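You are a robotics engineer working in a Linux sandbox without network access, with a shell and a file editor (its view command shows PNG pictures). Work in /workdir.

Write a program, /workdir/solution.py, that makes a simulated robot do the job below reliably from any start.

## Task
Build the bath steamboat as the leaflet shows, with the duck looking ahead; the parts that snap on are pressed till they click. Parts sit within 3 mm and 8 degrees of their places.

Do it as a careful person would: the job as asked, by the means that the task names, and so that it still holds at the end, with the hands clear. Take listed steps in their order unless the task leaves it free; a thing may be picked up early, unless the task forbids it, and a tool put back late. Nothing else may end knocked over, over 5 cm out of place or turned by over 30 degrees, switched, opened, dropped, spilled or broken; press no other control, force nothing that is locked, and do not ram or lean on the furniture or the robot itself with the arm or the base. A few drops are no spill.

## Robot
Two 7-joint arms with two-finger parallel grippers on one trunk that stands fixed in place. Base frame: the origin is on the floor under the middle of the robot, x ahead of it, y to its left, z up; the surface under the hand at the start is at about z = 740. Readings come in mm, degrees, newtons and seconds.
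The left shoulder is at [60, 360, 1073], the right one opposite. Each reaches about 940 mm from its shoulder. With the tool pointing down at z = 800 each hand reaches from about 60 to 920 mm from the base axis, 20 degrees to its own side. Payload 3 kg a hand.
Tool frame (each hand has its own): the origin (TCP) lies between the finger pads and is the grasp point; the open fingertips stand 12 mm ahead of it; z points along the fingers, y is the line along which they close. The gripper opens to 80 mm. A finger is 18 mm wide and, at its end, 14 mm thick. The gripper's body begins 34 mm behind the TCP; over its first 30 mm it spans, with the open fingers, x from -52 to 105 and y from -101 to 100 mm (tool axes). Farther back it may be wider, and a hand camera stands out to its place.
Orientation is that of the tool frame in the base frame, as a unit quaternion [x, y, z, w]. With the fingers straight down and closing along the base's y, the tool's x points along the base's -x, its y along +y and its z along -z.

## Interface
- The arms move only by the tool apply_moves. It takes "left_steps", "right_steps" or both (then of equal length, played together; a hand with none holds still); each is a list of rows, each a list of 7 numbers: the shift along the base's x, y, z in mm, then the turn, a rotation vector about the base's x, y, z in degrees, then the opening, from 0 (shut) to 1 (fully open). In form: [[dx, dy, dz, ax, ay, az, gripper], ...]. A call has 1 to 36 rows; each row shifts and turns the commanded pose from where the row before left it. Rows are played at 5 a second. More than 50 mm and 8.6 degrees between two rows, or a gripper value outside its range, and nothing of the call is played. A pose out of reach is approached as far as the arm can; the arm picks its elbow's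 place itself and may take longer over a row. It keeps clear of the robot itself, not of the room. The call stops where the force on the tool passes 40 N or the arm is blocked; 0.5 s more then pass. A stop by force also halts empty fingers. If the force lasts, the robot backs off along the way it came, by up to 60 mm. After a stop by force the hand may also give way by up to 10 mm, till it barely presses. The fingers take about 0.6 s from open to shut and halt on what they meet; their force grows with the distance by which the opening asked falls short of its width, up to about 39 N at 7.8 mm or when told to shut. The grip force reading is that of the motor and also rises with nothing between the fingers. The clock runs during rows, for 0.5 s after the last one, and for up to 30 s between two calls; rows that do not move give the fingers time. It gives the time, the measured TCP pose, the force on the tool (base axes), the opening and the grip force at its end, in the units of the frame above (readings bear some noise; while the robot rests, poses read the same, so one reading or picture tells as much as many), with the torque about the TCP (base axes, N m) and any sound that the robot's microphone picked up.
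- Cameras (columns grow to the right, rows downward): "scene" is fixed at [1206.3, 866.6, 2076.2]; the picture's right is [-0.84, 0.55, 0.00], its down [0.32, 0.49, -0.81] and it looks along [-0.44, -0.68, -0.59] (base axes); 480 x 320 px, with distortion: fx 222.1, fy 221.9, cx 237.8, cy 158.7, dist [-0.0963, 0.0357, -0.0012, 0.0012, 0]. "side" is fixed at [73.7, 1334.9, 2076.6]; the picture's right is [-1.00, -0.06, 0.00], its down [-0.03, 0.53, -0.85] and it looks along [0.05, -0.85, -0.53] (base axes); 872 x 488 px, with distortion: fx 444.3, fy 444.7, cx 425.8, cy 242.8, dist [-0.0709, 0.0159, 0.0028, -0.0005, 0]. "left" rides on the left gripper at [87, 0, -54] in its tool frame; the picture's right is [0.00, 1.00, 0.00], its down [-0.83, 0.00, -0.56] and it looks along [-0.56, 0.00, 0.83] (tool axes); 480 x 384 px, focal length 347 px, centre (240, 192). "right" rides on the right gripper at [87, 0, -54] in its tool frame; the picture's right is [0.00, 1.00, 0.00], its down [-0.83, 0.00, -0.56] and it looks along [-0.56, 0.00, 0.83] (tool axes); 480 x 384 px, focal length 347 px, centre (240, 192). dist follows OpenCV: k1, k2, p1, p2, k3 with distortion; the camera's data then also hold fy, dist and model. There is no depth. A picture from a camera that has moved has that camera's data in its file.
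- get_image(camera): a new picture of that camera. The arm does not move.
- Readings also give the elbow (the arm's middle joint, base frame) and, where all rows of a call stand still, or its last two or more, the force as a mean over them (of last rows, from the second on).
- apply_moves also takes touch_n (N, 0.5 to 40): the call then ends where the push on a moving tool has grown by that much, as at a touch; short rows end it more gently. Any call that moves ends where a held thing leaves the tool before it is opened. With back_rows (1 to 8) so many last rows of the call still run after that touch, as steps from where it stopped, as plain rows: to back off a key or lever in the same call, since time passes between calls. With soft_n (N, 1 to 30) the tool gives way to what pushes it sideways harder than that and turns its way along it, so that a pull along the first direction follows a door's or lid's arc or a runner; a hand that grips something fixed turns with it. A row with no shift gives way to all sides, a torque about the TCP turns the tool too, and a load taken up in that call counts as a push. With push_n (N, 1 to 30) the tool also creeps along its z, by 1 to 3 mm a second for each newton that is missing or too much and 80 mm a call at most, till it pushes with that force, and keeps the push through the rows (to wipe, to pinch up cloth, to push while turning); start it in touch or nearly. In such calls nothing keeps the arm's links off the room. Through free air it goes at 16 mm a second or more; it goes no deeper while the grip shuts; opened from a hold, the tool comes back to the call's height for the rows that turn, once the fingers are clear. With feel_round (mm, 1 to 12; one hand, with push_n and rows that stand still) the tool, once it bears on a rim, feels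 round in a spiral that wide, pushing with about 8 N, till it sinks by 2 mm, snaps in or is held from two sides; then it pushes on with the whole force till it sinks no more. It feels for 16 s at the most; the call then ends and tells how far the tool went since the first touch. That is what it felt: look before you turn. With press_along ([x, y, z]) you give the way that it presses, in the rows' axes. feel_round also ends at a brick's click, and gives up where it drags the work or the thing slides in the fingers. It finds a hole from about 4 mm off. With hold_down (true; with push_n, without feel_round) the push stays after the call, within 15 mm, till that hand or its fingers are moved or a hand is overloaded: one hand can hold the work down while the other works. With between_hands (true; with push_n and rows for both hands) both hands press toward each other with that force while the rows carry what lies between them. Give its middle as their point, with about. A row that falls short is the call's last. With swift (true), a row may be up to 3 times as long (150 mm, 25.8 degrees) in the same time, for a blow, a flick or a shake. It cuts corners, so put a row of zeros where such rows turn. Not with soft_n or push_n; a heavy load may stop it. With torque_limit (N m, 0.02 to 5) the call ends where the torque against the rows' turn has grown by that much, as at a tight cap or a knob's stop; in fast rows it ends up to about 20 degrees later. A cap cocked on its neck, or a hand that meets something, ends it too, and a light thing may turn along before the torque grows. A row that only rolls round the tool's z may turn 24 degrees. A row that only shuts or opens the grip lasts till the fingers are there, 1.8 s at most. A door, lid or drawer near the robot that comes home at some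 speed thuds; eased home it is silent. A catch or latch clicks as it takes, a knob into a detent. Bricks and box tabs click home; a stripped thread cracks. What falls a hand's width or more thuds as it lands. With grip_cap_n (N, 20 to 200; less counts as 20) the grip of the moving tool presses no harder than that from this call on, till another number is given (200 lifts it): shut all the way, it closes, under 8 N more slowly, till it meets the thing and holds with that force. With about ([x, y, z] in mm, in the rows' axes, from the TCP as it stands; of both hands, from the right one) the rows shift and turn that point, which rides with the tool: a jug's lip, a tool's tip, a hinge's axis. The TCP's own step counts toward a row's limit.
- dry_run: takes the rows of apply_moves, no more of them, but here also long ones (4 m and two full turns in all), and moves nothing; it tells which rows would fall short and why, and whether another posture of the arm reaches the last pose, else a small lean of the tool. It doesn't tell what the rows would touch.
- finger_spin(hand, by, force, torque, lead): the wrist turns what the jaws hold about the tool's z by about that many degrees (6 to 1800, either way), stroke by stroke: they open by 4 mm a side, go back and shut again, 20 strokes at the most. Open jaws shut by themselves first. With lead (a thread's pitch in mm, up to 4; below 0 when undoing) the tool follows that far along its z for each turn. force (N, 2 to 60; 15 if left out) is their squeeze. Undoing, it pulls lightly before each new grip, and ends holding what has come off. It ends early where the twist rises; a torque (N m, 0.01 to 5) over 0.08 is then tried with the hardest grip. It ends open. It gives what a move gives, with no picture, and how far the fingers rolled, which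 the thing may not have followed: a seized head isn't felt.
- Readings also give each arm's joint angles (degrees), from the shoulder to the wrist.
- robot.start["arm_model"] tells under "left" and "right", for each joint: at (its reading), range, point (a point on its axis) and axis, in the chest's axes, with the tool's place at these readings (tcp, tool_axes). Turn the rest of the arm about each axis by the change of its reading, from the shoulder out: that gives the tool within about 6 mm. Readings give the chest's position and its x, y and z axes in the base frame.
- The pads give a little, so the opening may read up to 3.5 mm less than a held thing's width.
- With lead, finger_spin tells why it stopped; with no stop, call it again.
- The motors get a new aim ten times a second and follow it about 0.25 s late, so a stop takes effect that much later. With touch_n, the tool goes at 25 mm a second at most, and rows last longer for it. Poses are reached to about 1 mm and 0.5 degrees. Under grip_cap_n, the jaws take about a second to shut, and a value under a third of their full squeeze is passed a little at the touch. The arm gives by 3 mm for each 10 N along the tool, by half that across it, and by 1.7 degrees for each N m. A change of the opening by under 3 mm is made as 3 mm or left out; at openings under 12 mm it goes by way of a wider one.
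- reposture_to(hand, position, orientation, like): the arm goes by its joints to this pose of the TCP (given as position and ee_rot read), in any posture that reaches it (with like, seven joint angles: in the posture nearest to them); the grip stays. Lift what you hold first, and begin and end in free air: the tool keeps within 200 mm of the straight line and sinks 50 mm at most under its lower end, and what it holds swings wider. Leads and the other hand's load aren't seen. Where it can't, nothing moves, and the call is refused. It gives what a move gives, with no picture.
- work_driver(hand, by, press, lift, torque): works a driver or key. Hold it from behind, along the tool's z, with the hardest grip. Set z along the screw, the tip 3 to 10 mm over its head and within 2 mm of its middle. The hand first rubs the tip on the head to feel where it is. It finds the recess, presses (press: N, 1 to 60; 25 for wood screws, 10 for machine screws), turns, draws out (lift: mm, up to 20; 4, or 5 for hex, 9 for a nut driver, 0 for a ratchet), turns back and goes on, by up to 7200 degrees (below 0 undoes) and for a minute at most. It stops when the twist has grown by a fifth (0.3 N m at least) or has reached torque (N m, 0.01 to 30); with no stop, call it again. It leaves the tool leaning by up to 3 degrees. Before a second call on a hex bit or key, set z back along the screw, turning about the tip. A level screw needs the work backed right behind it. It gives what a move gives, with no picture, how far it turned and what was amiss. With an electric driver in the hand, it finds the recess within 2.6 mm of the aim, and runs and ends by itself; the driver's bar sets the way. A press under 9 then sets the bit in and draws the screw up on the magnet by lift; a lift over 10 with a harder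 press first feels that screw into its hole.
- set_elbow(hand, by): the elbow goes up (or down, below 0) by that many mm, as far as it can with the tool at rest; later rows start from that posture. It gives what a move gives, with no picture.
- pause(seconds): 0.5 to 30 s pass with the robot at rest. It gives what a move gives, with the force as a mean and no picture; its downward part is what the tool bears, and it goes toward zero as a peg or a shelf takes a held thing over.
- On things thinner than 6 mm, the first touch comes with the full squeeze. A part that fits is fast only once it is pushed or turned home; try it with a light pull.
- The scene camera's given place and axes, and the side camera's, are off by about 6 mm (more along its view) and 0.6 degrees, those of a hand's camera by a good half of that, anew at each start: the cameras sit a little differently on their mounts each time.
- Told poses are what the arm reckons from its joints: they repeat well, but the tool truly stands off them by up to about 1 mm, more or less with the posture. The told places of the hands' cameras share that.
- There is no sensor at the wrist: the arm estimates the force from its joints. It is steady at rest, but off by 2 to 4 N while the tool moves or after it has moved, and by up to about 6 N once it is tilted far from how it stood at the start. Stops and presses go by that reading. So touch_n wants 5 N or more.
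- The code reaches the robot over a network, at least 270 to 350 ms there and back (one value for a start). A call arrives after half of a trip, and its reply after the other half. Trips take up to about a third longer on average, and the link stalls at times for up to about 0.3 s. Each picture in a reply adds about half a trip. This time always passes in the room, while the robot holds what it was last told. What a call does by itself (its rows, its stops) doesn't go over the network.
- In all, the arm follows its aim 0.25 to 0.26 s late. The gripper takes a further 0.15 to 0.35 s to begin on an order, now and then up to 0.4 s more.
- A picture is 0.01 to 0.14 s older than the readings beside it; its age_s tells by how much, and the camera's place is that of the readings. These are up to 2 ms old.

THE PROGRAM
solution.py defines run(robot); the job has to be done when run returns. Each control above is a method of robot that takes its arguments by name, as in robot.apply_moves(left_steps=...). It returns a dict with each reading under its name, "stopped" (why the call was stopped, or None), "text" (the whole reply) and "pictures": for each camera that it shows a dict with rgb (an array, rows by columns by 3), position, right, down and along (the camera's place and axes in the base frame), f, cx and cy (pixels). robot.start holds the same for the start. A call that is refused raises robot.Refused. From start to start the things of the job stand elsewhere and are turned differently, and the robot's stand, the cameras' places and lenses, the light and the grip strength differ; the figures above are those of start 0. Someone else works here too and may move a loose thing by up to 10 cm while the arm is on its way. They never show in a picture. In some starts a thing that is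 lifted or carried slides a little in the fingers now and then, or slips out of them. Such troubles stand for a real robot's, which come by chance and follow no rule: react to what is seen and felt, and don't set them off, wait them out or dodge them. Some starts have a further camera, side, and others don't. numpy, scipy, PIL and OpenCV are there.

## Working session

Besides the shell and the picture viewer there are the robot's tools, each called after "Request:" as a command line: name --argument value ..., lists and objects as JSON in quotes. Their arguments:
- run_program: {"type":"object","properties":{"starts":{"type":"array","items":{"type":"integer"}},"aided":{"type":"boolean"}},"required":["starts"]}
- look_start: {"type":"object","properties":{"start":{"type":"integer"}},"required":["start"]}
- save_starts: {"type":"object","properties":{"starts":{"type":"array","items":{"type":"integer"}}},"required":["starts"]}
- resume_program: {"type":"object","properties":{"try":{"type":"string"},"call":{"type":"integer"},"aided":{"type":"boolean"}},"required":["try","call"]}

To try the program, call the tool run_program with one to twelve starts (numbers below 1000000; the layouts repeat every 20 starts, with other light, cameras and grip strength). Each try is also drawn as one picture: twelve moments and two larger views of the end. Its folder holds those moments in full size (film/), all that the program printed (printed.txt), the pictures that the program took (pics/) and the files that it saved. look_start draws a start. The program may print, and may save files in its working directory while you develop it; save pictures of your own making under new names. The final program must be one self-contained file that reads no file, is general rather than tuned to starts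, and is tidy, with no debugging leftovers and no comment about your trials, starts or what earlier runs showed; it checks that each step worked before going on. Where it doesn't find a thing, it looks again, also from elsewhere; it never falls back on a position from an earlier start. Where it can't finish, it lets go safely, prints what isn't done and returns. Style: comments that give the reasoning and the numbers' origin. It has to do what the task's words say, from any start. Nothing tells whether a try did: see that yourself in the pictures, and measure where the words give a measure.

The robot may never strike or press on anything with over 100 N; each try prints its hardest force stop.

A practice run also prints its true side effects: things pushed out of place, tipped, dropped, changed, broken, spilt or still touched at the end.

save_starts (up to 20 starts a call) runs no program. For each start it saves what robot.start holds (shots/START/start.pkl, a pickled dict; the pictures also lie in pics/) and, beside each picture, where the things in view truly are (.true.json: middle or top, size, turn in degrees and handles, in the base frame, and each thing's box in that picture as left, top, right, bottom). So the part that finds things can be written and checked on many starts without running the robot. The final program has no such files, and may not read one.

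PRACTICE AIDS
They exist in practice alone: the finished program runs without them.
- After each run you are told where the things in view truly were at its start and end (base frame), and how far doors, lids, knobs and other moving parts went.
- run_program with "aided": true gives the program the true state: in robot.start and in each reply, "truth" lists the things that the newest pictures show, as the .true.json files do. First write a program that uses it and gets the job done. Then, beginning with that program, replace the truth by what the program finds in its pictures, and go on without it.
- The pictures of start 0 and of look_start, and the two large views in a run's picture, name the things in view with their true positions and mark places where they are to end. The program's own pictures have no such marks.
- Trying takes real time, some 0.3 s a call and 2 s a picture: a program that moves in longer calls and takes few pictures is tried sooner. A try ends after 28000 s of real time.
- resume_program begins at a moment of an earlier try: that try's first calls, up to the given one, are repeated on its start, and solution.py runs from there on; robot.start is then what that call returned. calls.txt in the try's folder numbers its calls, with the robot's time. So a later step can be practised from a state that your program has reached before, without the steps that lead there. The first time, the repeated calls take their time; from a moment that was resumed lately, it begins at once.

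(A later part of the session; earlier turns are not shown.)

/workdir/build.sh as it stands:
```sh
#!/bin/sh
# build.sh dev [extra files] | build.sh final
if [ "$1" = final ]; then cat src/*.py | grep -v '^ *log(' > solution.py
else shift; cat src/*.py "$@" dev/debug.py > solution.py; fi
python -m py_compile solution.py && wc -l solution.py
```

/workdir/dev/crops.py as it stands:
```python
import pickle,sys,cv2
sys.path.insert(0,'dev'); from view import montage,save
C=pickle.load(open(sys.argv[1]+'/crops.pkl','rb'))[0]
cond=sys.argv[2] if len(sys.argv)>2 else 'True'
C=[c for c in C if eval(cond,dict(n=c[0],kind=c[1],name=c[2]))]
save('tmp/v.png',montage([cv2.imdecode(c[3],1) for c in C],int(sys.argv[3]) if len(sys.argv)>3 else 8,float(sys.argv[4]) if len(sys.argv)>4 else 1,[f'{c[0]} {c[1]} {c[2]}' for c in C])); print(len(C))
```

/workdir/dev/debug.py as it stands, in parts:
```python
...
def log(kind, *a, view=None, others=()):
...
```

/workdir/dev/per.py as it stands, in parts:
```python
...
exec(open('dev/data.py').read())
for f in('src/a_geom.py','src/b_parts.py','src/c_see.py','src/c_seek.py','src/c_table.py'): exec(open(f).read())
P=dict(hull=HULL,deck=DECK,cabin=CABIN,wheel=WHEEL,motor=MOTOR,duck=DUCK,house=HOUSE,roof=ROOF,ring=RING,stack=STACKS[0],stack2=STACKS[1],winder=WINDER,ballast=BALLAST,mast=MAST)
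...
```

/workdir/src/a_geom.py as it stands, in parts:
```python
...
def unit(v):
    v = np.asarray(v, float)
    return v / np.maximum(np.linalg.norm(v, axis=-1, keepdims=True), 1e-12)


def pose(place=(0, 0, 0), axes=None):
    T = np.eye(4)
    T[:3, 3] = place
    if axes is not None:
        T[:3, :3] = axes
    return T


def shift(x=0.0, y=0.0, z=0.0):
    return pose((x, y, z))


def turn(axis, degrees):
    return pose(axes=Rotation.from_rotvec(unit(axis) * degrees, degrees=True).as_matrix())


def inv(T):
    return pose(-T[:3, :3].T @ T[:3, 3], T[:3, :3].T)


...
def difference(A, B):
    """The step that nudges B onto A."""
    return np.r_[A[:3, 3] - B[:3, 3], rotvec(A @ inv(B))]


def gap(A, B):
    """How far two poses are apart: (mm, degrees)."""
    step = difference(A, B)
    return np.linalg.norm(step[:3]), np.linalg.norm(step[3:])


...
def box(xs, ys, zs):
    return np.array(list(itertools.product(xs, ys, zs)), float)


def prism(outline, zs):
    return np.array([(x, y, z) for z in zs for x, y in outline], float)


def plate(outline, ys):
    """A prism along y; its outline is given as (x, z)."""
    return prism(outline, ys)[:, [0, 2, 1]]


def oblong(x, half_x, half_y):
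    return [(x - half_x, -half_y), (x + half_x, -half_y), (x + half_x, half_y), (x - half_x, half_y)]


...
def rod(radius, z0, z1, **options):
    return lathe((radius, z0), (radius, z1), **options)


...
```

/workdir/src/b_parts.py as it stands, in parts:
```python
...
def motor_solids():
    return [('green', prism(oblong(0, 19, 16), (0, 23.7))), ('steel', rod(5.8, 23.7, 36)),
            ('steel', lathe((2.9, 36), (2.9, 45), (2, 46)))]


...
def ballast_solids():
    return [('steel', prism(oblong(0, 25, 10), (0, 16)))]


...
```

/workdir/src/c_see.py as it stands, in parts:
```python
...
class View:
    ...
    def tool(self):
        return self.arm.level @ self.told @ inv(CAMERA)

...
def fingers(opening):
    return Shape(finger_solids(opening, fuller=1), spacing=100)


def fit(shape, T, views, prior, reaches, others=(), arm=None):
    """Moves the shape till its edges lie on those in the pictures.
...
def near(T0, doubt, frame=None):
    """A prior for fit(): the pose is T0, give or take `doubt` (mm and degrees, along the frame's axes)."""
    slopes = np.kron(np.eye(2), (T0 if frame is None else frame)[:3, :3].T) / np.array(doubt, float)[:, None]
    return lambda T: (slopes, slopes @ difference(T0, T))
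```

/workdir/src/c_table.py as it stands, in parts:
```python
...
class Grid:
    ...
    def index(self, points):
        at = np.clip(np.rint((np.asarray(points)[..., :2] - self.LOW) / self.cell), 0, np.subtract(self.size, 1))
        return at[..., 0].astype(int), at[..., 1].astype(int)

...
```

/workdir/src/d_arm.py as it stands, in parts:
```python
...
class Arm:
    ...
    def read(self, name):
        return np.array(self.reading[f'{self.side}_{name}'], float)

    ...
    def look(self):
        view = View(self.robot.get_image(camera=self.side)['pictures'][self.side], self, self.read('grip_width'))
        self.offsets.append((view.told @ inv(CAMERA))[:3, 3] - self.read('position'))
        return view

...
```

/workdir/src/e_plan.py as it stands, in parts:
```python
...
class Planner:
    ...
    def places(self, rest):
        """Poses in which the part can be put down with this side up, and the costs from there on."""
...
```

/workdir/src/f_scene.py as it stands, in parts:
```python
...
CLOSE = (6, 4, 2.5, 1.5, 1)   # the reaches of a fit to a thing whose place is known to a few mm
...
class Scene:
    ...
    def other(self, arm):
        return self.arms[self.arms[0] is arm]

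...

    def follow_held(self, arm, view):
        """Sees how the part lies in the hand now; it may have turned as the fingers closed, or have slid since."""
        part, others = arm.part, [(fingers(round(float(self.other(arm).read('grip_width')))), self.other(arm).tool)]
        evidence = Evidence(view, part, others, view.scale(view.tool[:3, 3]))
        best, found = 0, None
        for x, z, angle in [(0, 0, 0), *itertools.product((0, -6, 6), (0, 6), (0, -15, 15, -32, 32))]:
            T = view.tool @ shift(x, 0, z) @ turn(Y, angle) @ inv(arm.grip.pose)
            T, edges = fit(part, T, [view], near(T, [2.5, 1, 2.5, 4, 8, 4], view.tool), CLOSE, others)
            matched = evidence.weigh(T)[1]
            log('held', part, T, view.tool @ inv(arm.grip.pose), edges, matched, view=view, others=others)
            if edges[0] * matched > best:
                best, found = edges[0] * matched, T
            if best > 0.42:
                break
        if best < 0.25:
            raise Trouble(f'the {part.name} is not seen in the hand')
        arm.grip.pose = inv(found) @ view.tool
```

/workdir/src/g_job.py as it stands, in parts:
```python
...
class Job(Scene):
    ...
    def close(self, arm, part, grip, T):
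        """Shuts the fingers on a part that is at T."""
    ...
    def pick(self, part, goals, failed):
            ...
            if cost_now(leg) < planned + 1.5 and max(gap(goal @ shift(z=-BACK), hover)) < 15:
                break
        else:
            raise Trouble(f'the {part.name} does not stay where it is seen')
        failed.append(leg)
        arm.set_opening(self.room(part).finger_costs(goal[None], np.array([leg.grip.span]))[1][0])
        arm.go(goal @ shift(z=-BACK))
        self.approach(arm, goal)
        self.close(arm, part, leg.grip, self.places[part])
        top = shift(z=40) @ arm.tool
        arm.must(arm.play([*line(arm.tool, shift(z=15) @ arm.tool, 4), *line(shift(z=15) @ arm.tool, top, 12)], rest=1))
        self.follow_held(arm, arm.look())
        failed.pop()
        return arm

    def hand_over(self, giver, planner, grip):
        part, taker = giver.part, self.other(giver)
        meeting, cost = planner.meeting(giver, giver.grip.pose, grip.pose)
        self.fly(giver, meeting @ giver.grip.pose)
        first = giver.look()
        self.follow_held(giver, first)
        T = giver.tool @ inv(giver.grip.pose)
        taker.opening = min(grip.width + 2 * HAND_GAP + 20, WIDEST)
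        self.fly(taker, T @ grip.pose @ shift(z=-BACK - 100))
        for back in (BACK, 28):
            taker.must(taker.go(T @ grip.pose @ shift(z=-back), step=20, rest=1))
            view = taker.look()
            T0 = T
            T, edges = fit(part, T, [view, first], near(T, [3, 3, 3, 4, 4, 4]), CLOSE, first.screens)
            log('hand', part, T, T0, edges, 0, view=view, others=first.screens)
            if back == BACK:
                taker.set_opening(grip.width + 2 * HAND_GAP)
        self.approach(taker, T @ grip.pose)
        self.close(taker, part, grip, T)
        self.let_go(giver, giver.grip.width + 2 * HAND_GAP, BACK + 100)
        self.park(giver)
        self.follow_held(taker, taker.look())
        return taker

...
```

```bash
cd /workdir && grep -v '^ *File\|~~~' runs/012_start0/log.txt | head -70; python dev/crops.py runs/012_start0
```

```text
 29   77s plan hull r home c1.9 w3 tilt0 tw0 at [739. -13. 740.] real 82s
 32  110s boat boat r [ 1.2  1.1  0.   0.1 -0.  -0.2] e [66] m0 | err [0.7 0.9 0. ] yaw 0 tilt 0/0
 36  117s approach [ 0.9  0.5 -0.1 -0.2  0.3 -0.2] 
 37  119s close 3.1 3.1
 39  121s held hull r [ 0.   0.3 -0.5 -0.4  0.1 -0.1] e [53] m89 | err [0.2 1.2 0.2] yaw -0 tilt 1/0
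 39  121s plan hull r home c1.9 w3 tilt1 tw0 at [741. -12. 781.] real 114s
 41  128s held hull r [-1.3 -0.3  2.2  0.2  0.9  0.2] e [55] m88 | err [-0.7  1.8 -2.2] yaw -0 tilt 1/1
 44  135s put hull [-0.3  0.4 -1.3 -0.4 -0.1  0.1] 
 47  139s boat boat r [ 0.6 -0.6  0.2  0.1  0.2 -0.1] e [69] m0 | err [0.4 0.6 0.2] yaw -0 tilt 0/0
 47  139s plan motor l home c1.8 w32 tilt0 tw0 at [709. 285. 744.] real 138s
 50  151s follow motor l [ 0.2 -0.3 -0.8 -0.5 -0.1 -0.5] e [70 73] m95 | err [-0.8 -0.3 -0.6] yaw -0 tilt 1/0
 54  160s approach [ 0.2 -0.1  0.   0.2 -0.1  0. ] 
 55  161s close 31.1 32.0
 57  164s held motor l [-1.  -0.3  0.1 -0.2  1.5 -0. ] e [71] m94 | err [-0.9 -1.4 -0.5] yaw -0 tilt 1/0
 57  164s plan motor l home c1.7 w32 tilt1 tw2 at [709. 284. 784.] real 157s
 59  171s held motor l [ 1.8  0.  -1.1 -0.1 -4.6 -0.3] e [68] m82 | err [-0.9 -1.   0.6] yaw 0 tilt 5/1
 59  171s boat boat l [-1.  -1.2 -0.   0.1  0.1  0.1] e [65] m0 | err [-0.7 -0.6 -0. ] yaw 0 tilt 0/0
 64  177s held motor l [-0.  -0.  -0.1  0.2 -0.5  0.2] e [69] m89 | err [-1.  -0.8  0.8] yaw -0 tilt 0/4
 64  177s boat boat l [ 0.1 -0.2  0.   0.1  0.  -0. ] e [62] m0 | err [-0.6 -0.7  0. ] yaw 0 tilt 0/0
 72  188s peck motor (0, 0) [ 0.7  0.   2.3 -0.1  0.   0.2] [ 0.3 -0.5  4.8] []
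 75  193s boat boat l [ 0.1 -0.1  0.3  0.1  0.2  0.1] e [67] m0 | err [-0.5 -0.8  0.3] yaw 0 tilt 0/0
 75  193s seated motor l [-0.2 -0.9  1.1  0.1  0.   0. ] e [72] m0 | err [-1.8 -1.5  1.3] yaw 0 tilt 0/0
 75  193s plan ballast l table c7.3 w50 tilt0 tw0 at [709. 370. 744.] real 191s
 77  201s follow ballast l [ 0.2 -0.7 -1.1  0.1 -0.2 -0.4] e [57 72 70] m64 | err [-1.  -0.4 -1. ] yaw -0 tilt 0/0
 84  212s approach [-0.   0.2 -0.3 -0.4 -0.1  0.1] 
 85  214s close 49.7 50.0
 87  217s held ballast l [-6.1  0.3  4.1 -0.7 -4.6 -0.6] e [67] m46 | err [ 5.  -0.3 -4.1] yaw 1 tilt 5/0
 87  217s held ballast l [-6.1  0.3  4.1 -0.7 -4.6 -0.6] e [67] m46 | err [ 5.  -0.3 -4.1] yaw 1 tilt 5/0
 87  217s held ballast l [-0.5 -0.2 -0.8 -0.  -9.   0.3] e [67] m43 | err [-0.6 -0.8  0.8] yaw -0 tilt 9/0
 87  217s held ballast l [-5.9  0.7  4.  -0.2 -4.6  0.1] e [61] m46 | err [ 4.9  0.1 -4. ] yaw -0 tilt 5/0
 87  217s held ballast l [-0.7 -0.3 -0.6  0.1 -8.9  0.4] e [68] m43 | err [-0.4 -0.9  0.6] yaw -0 tilt 9/0
 87  217s held ballast l [-0.  -0.   2.8 -0.5 29.4 -0.5] e [34] m30 | err [-1.1 -0.6 -2.9] yaw 0 tilt 29/0
 87  217s held ballast l [-6.2  0.1  4.1 -0.7 -4.6 -0.6] e [66] m46 | err [ 5.1 -0.5 -4.2] yaw 1 tilt 5/0
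 87  217s held ballast l [ -2.1  -0.3   2.3  -0.2 -38.2   0.3] e [43] m46 | err [ 1.  -0.9 -2.4] yaw -0 tilt 38/0
 87  217s held ballast l [-6.  -0.2  4.  -0.7 -4.5 -0.7] e [67] m46 | err [ 4.9 -0.8 -4. ] yaw 1 tilt 5/0
 87  217s held ballast l [ -2.   -0.3   2.3  -0.2 -38.4   0.3] e [43] m46 | err [ 1.  -0.9 -2.4] yaw -0 tilt 39/0
 87  217s held ballast l [ 1.1 -0.1  6.5 -0.2 33.3  1.3] e [33] m12 | err [-2.2 -0.7 -6.5] yaw -1 tilt 33/0
 87  217s held ballast l [-6.3  0.1  4.2 -0.6 -4.7 -0.4] e [66] m46 | err [ 5.2 -0.5 -4.3] yaw 0 tilt 5/0
 87  217s held ballast l [-6.5  0.3  4.3 -0.6 -4.8 -0.4] e [67] m46 | err [ 5.4 -0.3 -4.3] yaw 0 tilt 5/0
 87  217s held ballast l [-3.3  0.5  2.  -0.5  2.  -0.1] e [66] m46 | err [ 2.2 -0.1 -2.1] yaw 0 tilt 2/0
 87  217s held ballast l [-13.9  -0.1  -6.2  -0.7 -13.8  -0.6] e [73] m78 | err [12.8 -0.7  6.2] yaw 1 tilt 14/0
 87  217s plan ballast NONE [724.7 369.3 790.4] [ 0.  -0.2  1. ]
 87  217s Traceback (most recent call last):
    try: _run(_Spy(robot))
    Job(robot).build()
    self.bring(part, lambda: (self.places[HULL] @ part.seat @ part.twins,))
    raise Trouble(f'the {part.name} is held awkwardly')
<run_path>.Trouble: the ballast is held awkwardly

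 87  217s END real 217.32607531547546 cpu 40.077579329
28
```

View /workdir/tmp/v.png

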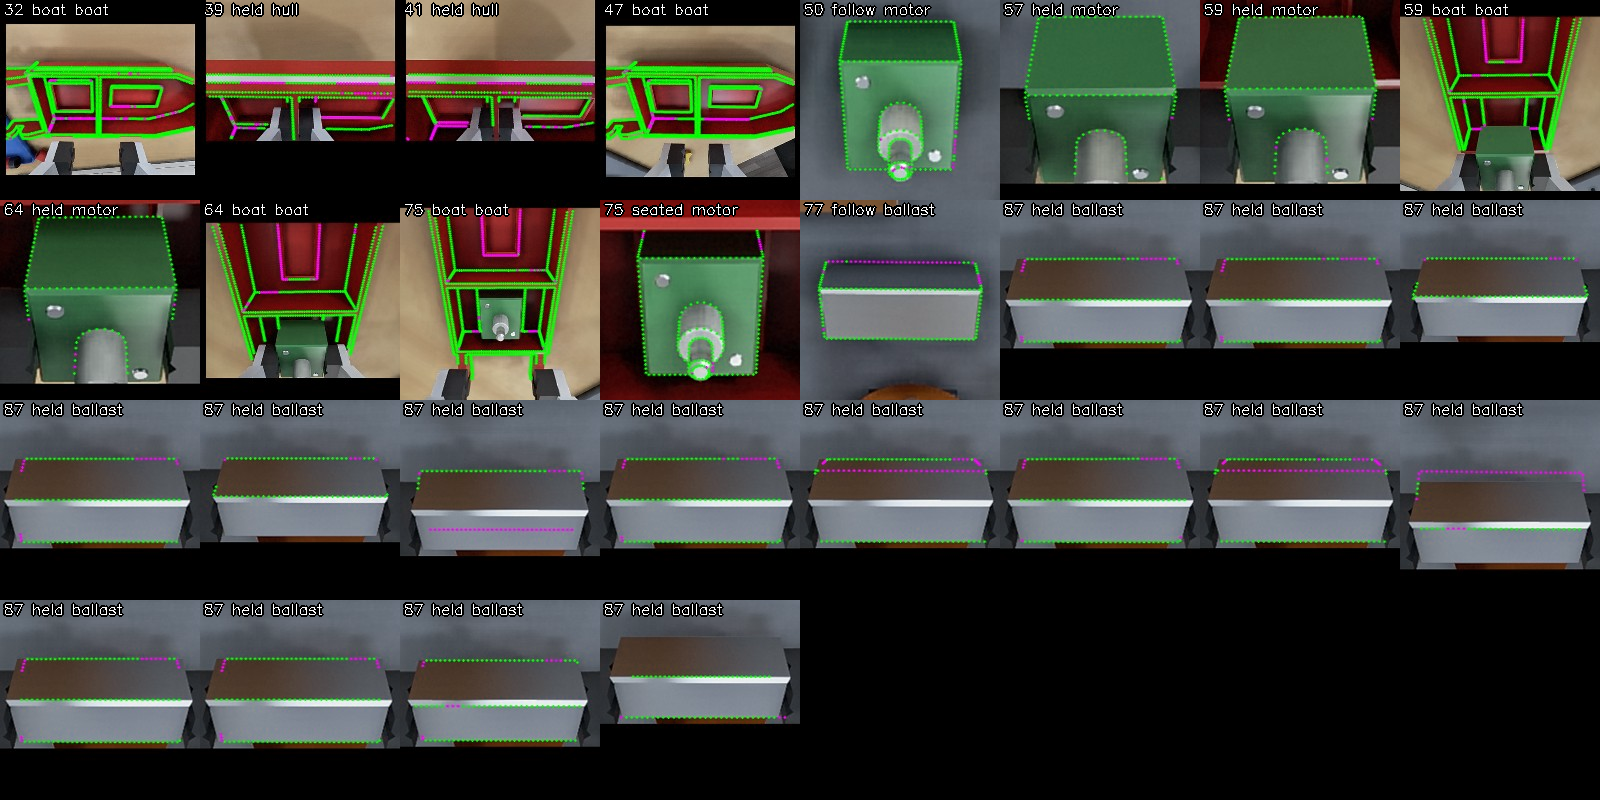

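```bash
cd /workdir && cat > dev/ed.py <<'E'
def sub(f,a,b,n=1):
    f='/workdir/src/'+f if '/' not in f else f
    s=open(f).read(); assert s.count(a)>=1,(f,a); assert n==0 or s.count(a)==1,('many',f,a); open(f,'w').write(s.replace(a,b))
def block(f,start,end,new):
    """replace from the line that has start up to (not including) end"""
    f='/workdir/src/'+f if '/' not in f else f
    s=open(f).read(); assert s.count(start)==1,(f,start,s.count(start)); i=s.index(start); j=s.index(end,i+len(start)) if end else len(s); open(f,'w').write(s[:i]+new+s[j:])
E
python - <<'E'
import sys; sys.path.insert(0,'dev'); from ed import *
sub('a_geom.py','''def plate(outline, ys):''','''def block(half_x, half_y, height, chamfer):
    """A box that stands on the origin, with all its edges chamfered."""
    return np.vstack([box((-half_x + a, half_x - a), (-half_y + b, half_y - b), (c, height - c))
                      for a, b, c in chamfer * (1 - np.eye(3))])


def plate(outline, ys):''')
sub('b_parts.py',"prism(oblong(0, 25, 10), (0, 16))","block(25, 10, 16, 1)")
sub('b_parts.py',"prism(oblong(0, 19, 16), (0, 23.7))), ('steel', rod(5.8, 23.7, 36))","block(19, 16, 24, 0.7)), ('steel', rod(5.8, 24, 36))")
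block('f_scene.py',"    def follow_held(self, arm, view):",None,'''    def in_hand(self, arm, view, doubt, frame, start=np.eye(4), reaches=CLOSE[1:]):
        """Fits the held part from a start near where it is thought to be. Gives a score and the grip's pose."""
        others = [(fingers(round(float(self.other(arm).read('grip_width')))), self.other(arm).tool)]
        T0 = view.tool @ start @ inv(arm.grip.pose)
        T, edges = fit(arm.part, T0, [view], near(T0, doubt, frame), reaches, others)
        log('held', arm.part, T, view.tool @ inv(arm.grip.pose), edges, 0, view=view, others=others)
        return edges[0], inv(T) @ view.tool

    def follow_held(self, arm, view):
        """Sees if the part has slid in the fingers.

        One view from so near tells depth and pitch badly, so the pose that was measured when the
        part was taken is kept unless another one suits the picture far better."""
        stays, _ = self.in_hand(arm, view, [0.3] * 6, view.tool, reaches=(1.5, 1))
        if stays < 0.55:
            down = unit(-view.tool[2, :3] * (X + Z))
            score, grip = max((self.in_hand(arm, view, [1.5, 0.5, 1.5, 1, 3, 1], view.tool, shift(*slid * down) @ turn(Y, angle))
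                               for slid in (0, 4, 8) for angle in (0, -10, 10)), key=lambda found: found[0])
            if score > stays + 0.15:
                log('SLID', difference(inv(grip), inv(arm.grip.pose)))
                arm.grip.pose = grip
''')
sub('g_job.py',"""        self.close(arm, part, leg.grip, self.places[part])
""","""        self.close(arm, part, leg.grip, self.places[part])
        # The part still lies as it did, so one view tells where it has been pushed to.
        pushed = 0.7 + gap(leg.grip.start, leg.grip.pose)[1] / 10
        arm.grip.pose = self.in_hand(arm, arm.look(), [pushed, pushed, 0.2, 0.4, 0.4, 2 * pushed], np.eye(4))[1]
""")
sub('g_job.py',"""        self.follow_held(taker, taker.look())
""","""        taker.grip.pose = self.in_hand(taker, taker.look(), [0.5, 0.5, 0.5, 2, 1, 2], taker.tool)[1]
""")
E
./build.sh dev
```

```text
1886 solution.py
```

Request:
run_program --starts '[0,1]' --aided true

```text
start 0: the program ran to its end; ended at 1163 s after 529 calls; force stops 0; side effects: bt mast is still touched; picture: runs/013_start0/film.png
truly, at the start (base frame, mm): boat hull middle [740.0, -13.0, 760.0], turned 79.0 degrees; ballast bar middle [710.0, 370.0, 752.0], turned -90.0 degrees; clockwork motor middle [710.0, 285.0, 767.0], turned -90.0 degrees; paddle wheel middle [780.0, 374.0, 770.0], turned -90.0 degrees; flag mast middle [854.0, -368.0, 750.0], turned 14.0 degrees; life ring middle [740.0, -267.0, 749.0], turned 9.0 degrees; wing winder middle [598.0, 97.0, 746.0], turned -55.0 degrees; boat deck middle [637.0, 302.0, 759.0], turned -90.0 degrees; boat cabin middle [790.0, 227.0, 764.0], turned -76.0 degrees; smokestack middle [846.0, -130.0, 749.0], turned -148.0 degrees; smokestack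 middle [838.0, -204.0, 753.0], turned -6.0 degrees; wheelhouse middle [554.0, -249.0, 754.0], turned 16.0 degrees; wheelhouse roof middle [752.0, -348.0, 756.0], turned 127.0 degrees; duck captain middle [679.0, -297.0, 756.0], turned -46.0 degrees; boat tray middle [715.0, -285.0, 749.0], turned -90.0 degrees; boat fittings tray middle [715.0, 305.0, 746.0], turned -90.0 degrees
truly, at the end (base frame, mm): boat hull middle [664.0, -22.0, 760.0], turned -135.0 degrees; ballast bar middle [644.0, -42.0, 754.0], turned 45.0 degrees; clockwork motor middle [695.0, 9.0, 769.0], turned 45.0 degrees; paddle wheel middle [738.0, 55.0, 770.0], turned -135.0 degrees; flag mast middle [859.0, -362.0, 757.0], turned 41.0 degrees; life ring middle [603.0, -83.0, 784.0], turned -135.0 degrees; wing winder middle [695.0, 9.0, 796.0], turned -135.0 degrees; boat deck middle [627.0, -59.0, 785.0], turned -135.0 degrees; boat cabin middle [647.0, -39.0, 800.0], turned -135.0 degrees; smokestack middle [671.0, -33.0, 831.0], turned 53.0 degrees; smokestack middle [654.0, -16.0, 831.0], turned -8.0 degrees; wheelhouse middle [634.0, -52.0, 823.0], turned -135.0 degrees; wheelhouse roof middle [634.0, -52.0, 843.0], turned -136.0 degrees; duck captain middle [601.0, -85.0, 811.0], turned -135.0 degrees; boat tray middle [712.0, -285.0, 749.0], turned -90.0 degrees; yellow t-shirt middle [1083.0, -481.0, 772.0], its own corners (two of the hem, then the upper outer ends) [[1006.0, -486.0, 742.0], [1076.0, -478.0, 741.0], [1135.0, -575.0, 741.0], [1029.0, -411.0, 741.0]], the middle of its top edge [1174.0, -507.0, 742.0], 20% lying open
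~~~~^^^^^^^^^^^^^^^^^^^^^^^^^^^^^^^^^^^^^^^^^^^^^^^^^^^^^^^^^^^^^
  File "solution.py", line 1805, in bring
    arm = self.pick(part, goals, failed)
  File "solution.py", line 1696, in pick
    self.close(arm, part, leg.grip, self.places[part])
    ~~~~~~~~~~^^^^^^^^^^^^^^^^^^^^^^^^^^^^^^^^^^^^^^^^
  File "solution.py", line 1654, in close
    raise Trouble(f'the fingers have closed to {width:.0f} mm, not on the {part.name}')
<run_path>.Trouble: the fingers have closed to 49 mm, not on the mast

start 1: the program ran to its end; ended at 1152 s after 513 calls; force stops 0; side effects: bt mast is still touched; picture: runs/013_start1/film.png
truly, at the start (base frame, mm): boat hull middle [689.0, -70.0, 760.0], turned -4.0 degrees; ballast bar middle [706.0, 377.0, 752.0], turned -92.0 degrees; clockwork motor middle [754.0, 265.0, 767.0], turned -35.0 degrees; paddle wheel middle [776.0, 380.0, 770.0], turned -92.0 degrees; flag mast middle [855.0, -391.0, 751.0], turned 12.0 degrees; life ring middle [606.0, -254.0, 749.0], turned -139.0 degrees; wing winder middle [606.0, 157.0, 746.0], turned 81.0 degrees; boat deck middle [626.0, 331.0, 759.0], turned -103.0 degrees; boat cabin middle [877.0, 312.0, 760.0], turned 94.0 degrees; smokestack middle [830.0, -210.0, 753.0], turned 103.0 degrees; smokestack middle [865.0, -288.0, 749.0], turned 90.0 degrees; wheelhouse middle [747.0, -254.0, 758.0], turned 65.0 degrees; wheelhouse roof middle [759.0, -365.0, 756.0], turned 169.0 degrees; duck captain middle [728.0, -440.0, 752.0], turned -173.0 degrees; boat tray middle [715.0, -285.0, 749.0], turned -90.0 degrees; boat fittings tray middle [709.0, 312.0, 746.0], turned -92.0 degrees
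truly, at the end (base frame, mm): boat hull middle [667.0, 17.0, 760.0], turned -137.0 degrees; ballast bar middle [645.0, -3.0, 754.0], turned -137.0 degrees; clockwork motor middle [699.0, 46.0, 769.0], turned -137.0 degrees; paddle wheel middle [744.0, 89.0, 770.0], turned -137.0 degrees; flag mast middle [862.0, -404.0, 745.0], turned 6.0 degrees; life ring middle [602.0, -43.0, 784.0], turned 43.0 degrees; wing winder middle [699.0, 46.0, 796.0], turned 44.0 degrees; boat deck middle [628.0, -19.0, 785.0], turned -137.0 degrees; boat cabin middle [649.0, 0.0, 800.0], turned -137.0 degrees; smokestack middle [672.0, 6.0, 831.0], turned -47.0 degrees; smokestack middle [656.0, 23.0, 831.0], turned -11.0 degrees; wheelhouse middle [636.0, -12.0, 823.0], turned 43.0 degrees; wheelhouse roof middle [636.0, -12.0, 843.0], turned -139.0 degrees; duck captain middle [601.0, -44.0, 811.0], turned -140.0 degrees; boat tray middle [715.0, -285.0, 749.0], turned -90.0 degrees; yellow t-shirt middle [1083.0, -481.0, 772.0], its own corners (two of the hem, then the upper outer ends) [[1006.0, -486.0, 742.0], [1076.0, -478.0, 741.0], [1135.0, -575.0, 741.0], [1029.0, -411.0, 741.0]], the middle of its top edge [1174.0, -507.0, 742.0], 20% lying open
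~~~~^^^^^^^^^^^^^^^^^^^^^^^^^^^^^^^^^^^^^^^^^^^^^^^^^^^^^^^^^^^^^
  File "solution.py", line 1805, in bring
    arm = self.pick(part, goals, failed)
  File "solution.py", line 1696, in pick
    self.close(arm, part, leg.grip, self.places[part])
    ~~~~~~~~~~^^^^^^^^^^^^^^^^^^^^^^^^^^^^^^^^^^^^^^^^
  File "solution.py", line 1654, in close
    raise Trouble(f'the fingers have closed to {width:.0f} mm, not on the {part.name}')
<run_path>.Trouble: the fingers have closed to 13 mm, not on the mast
```

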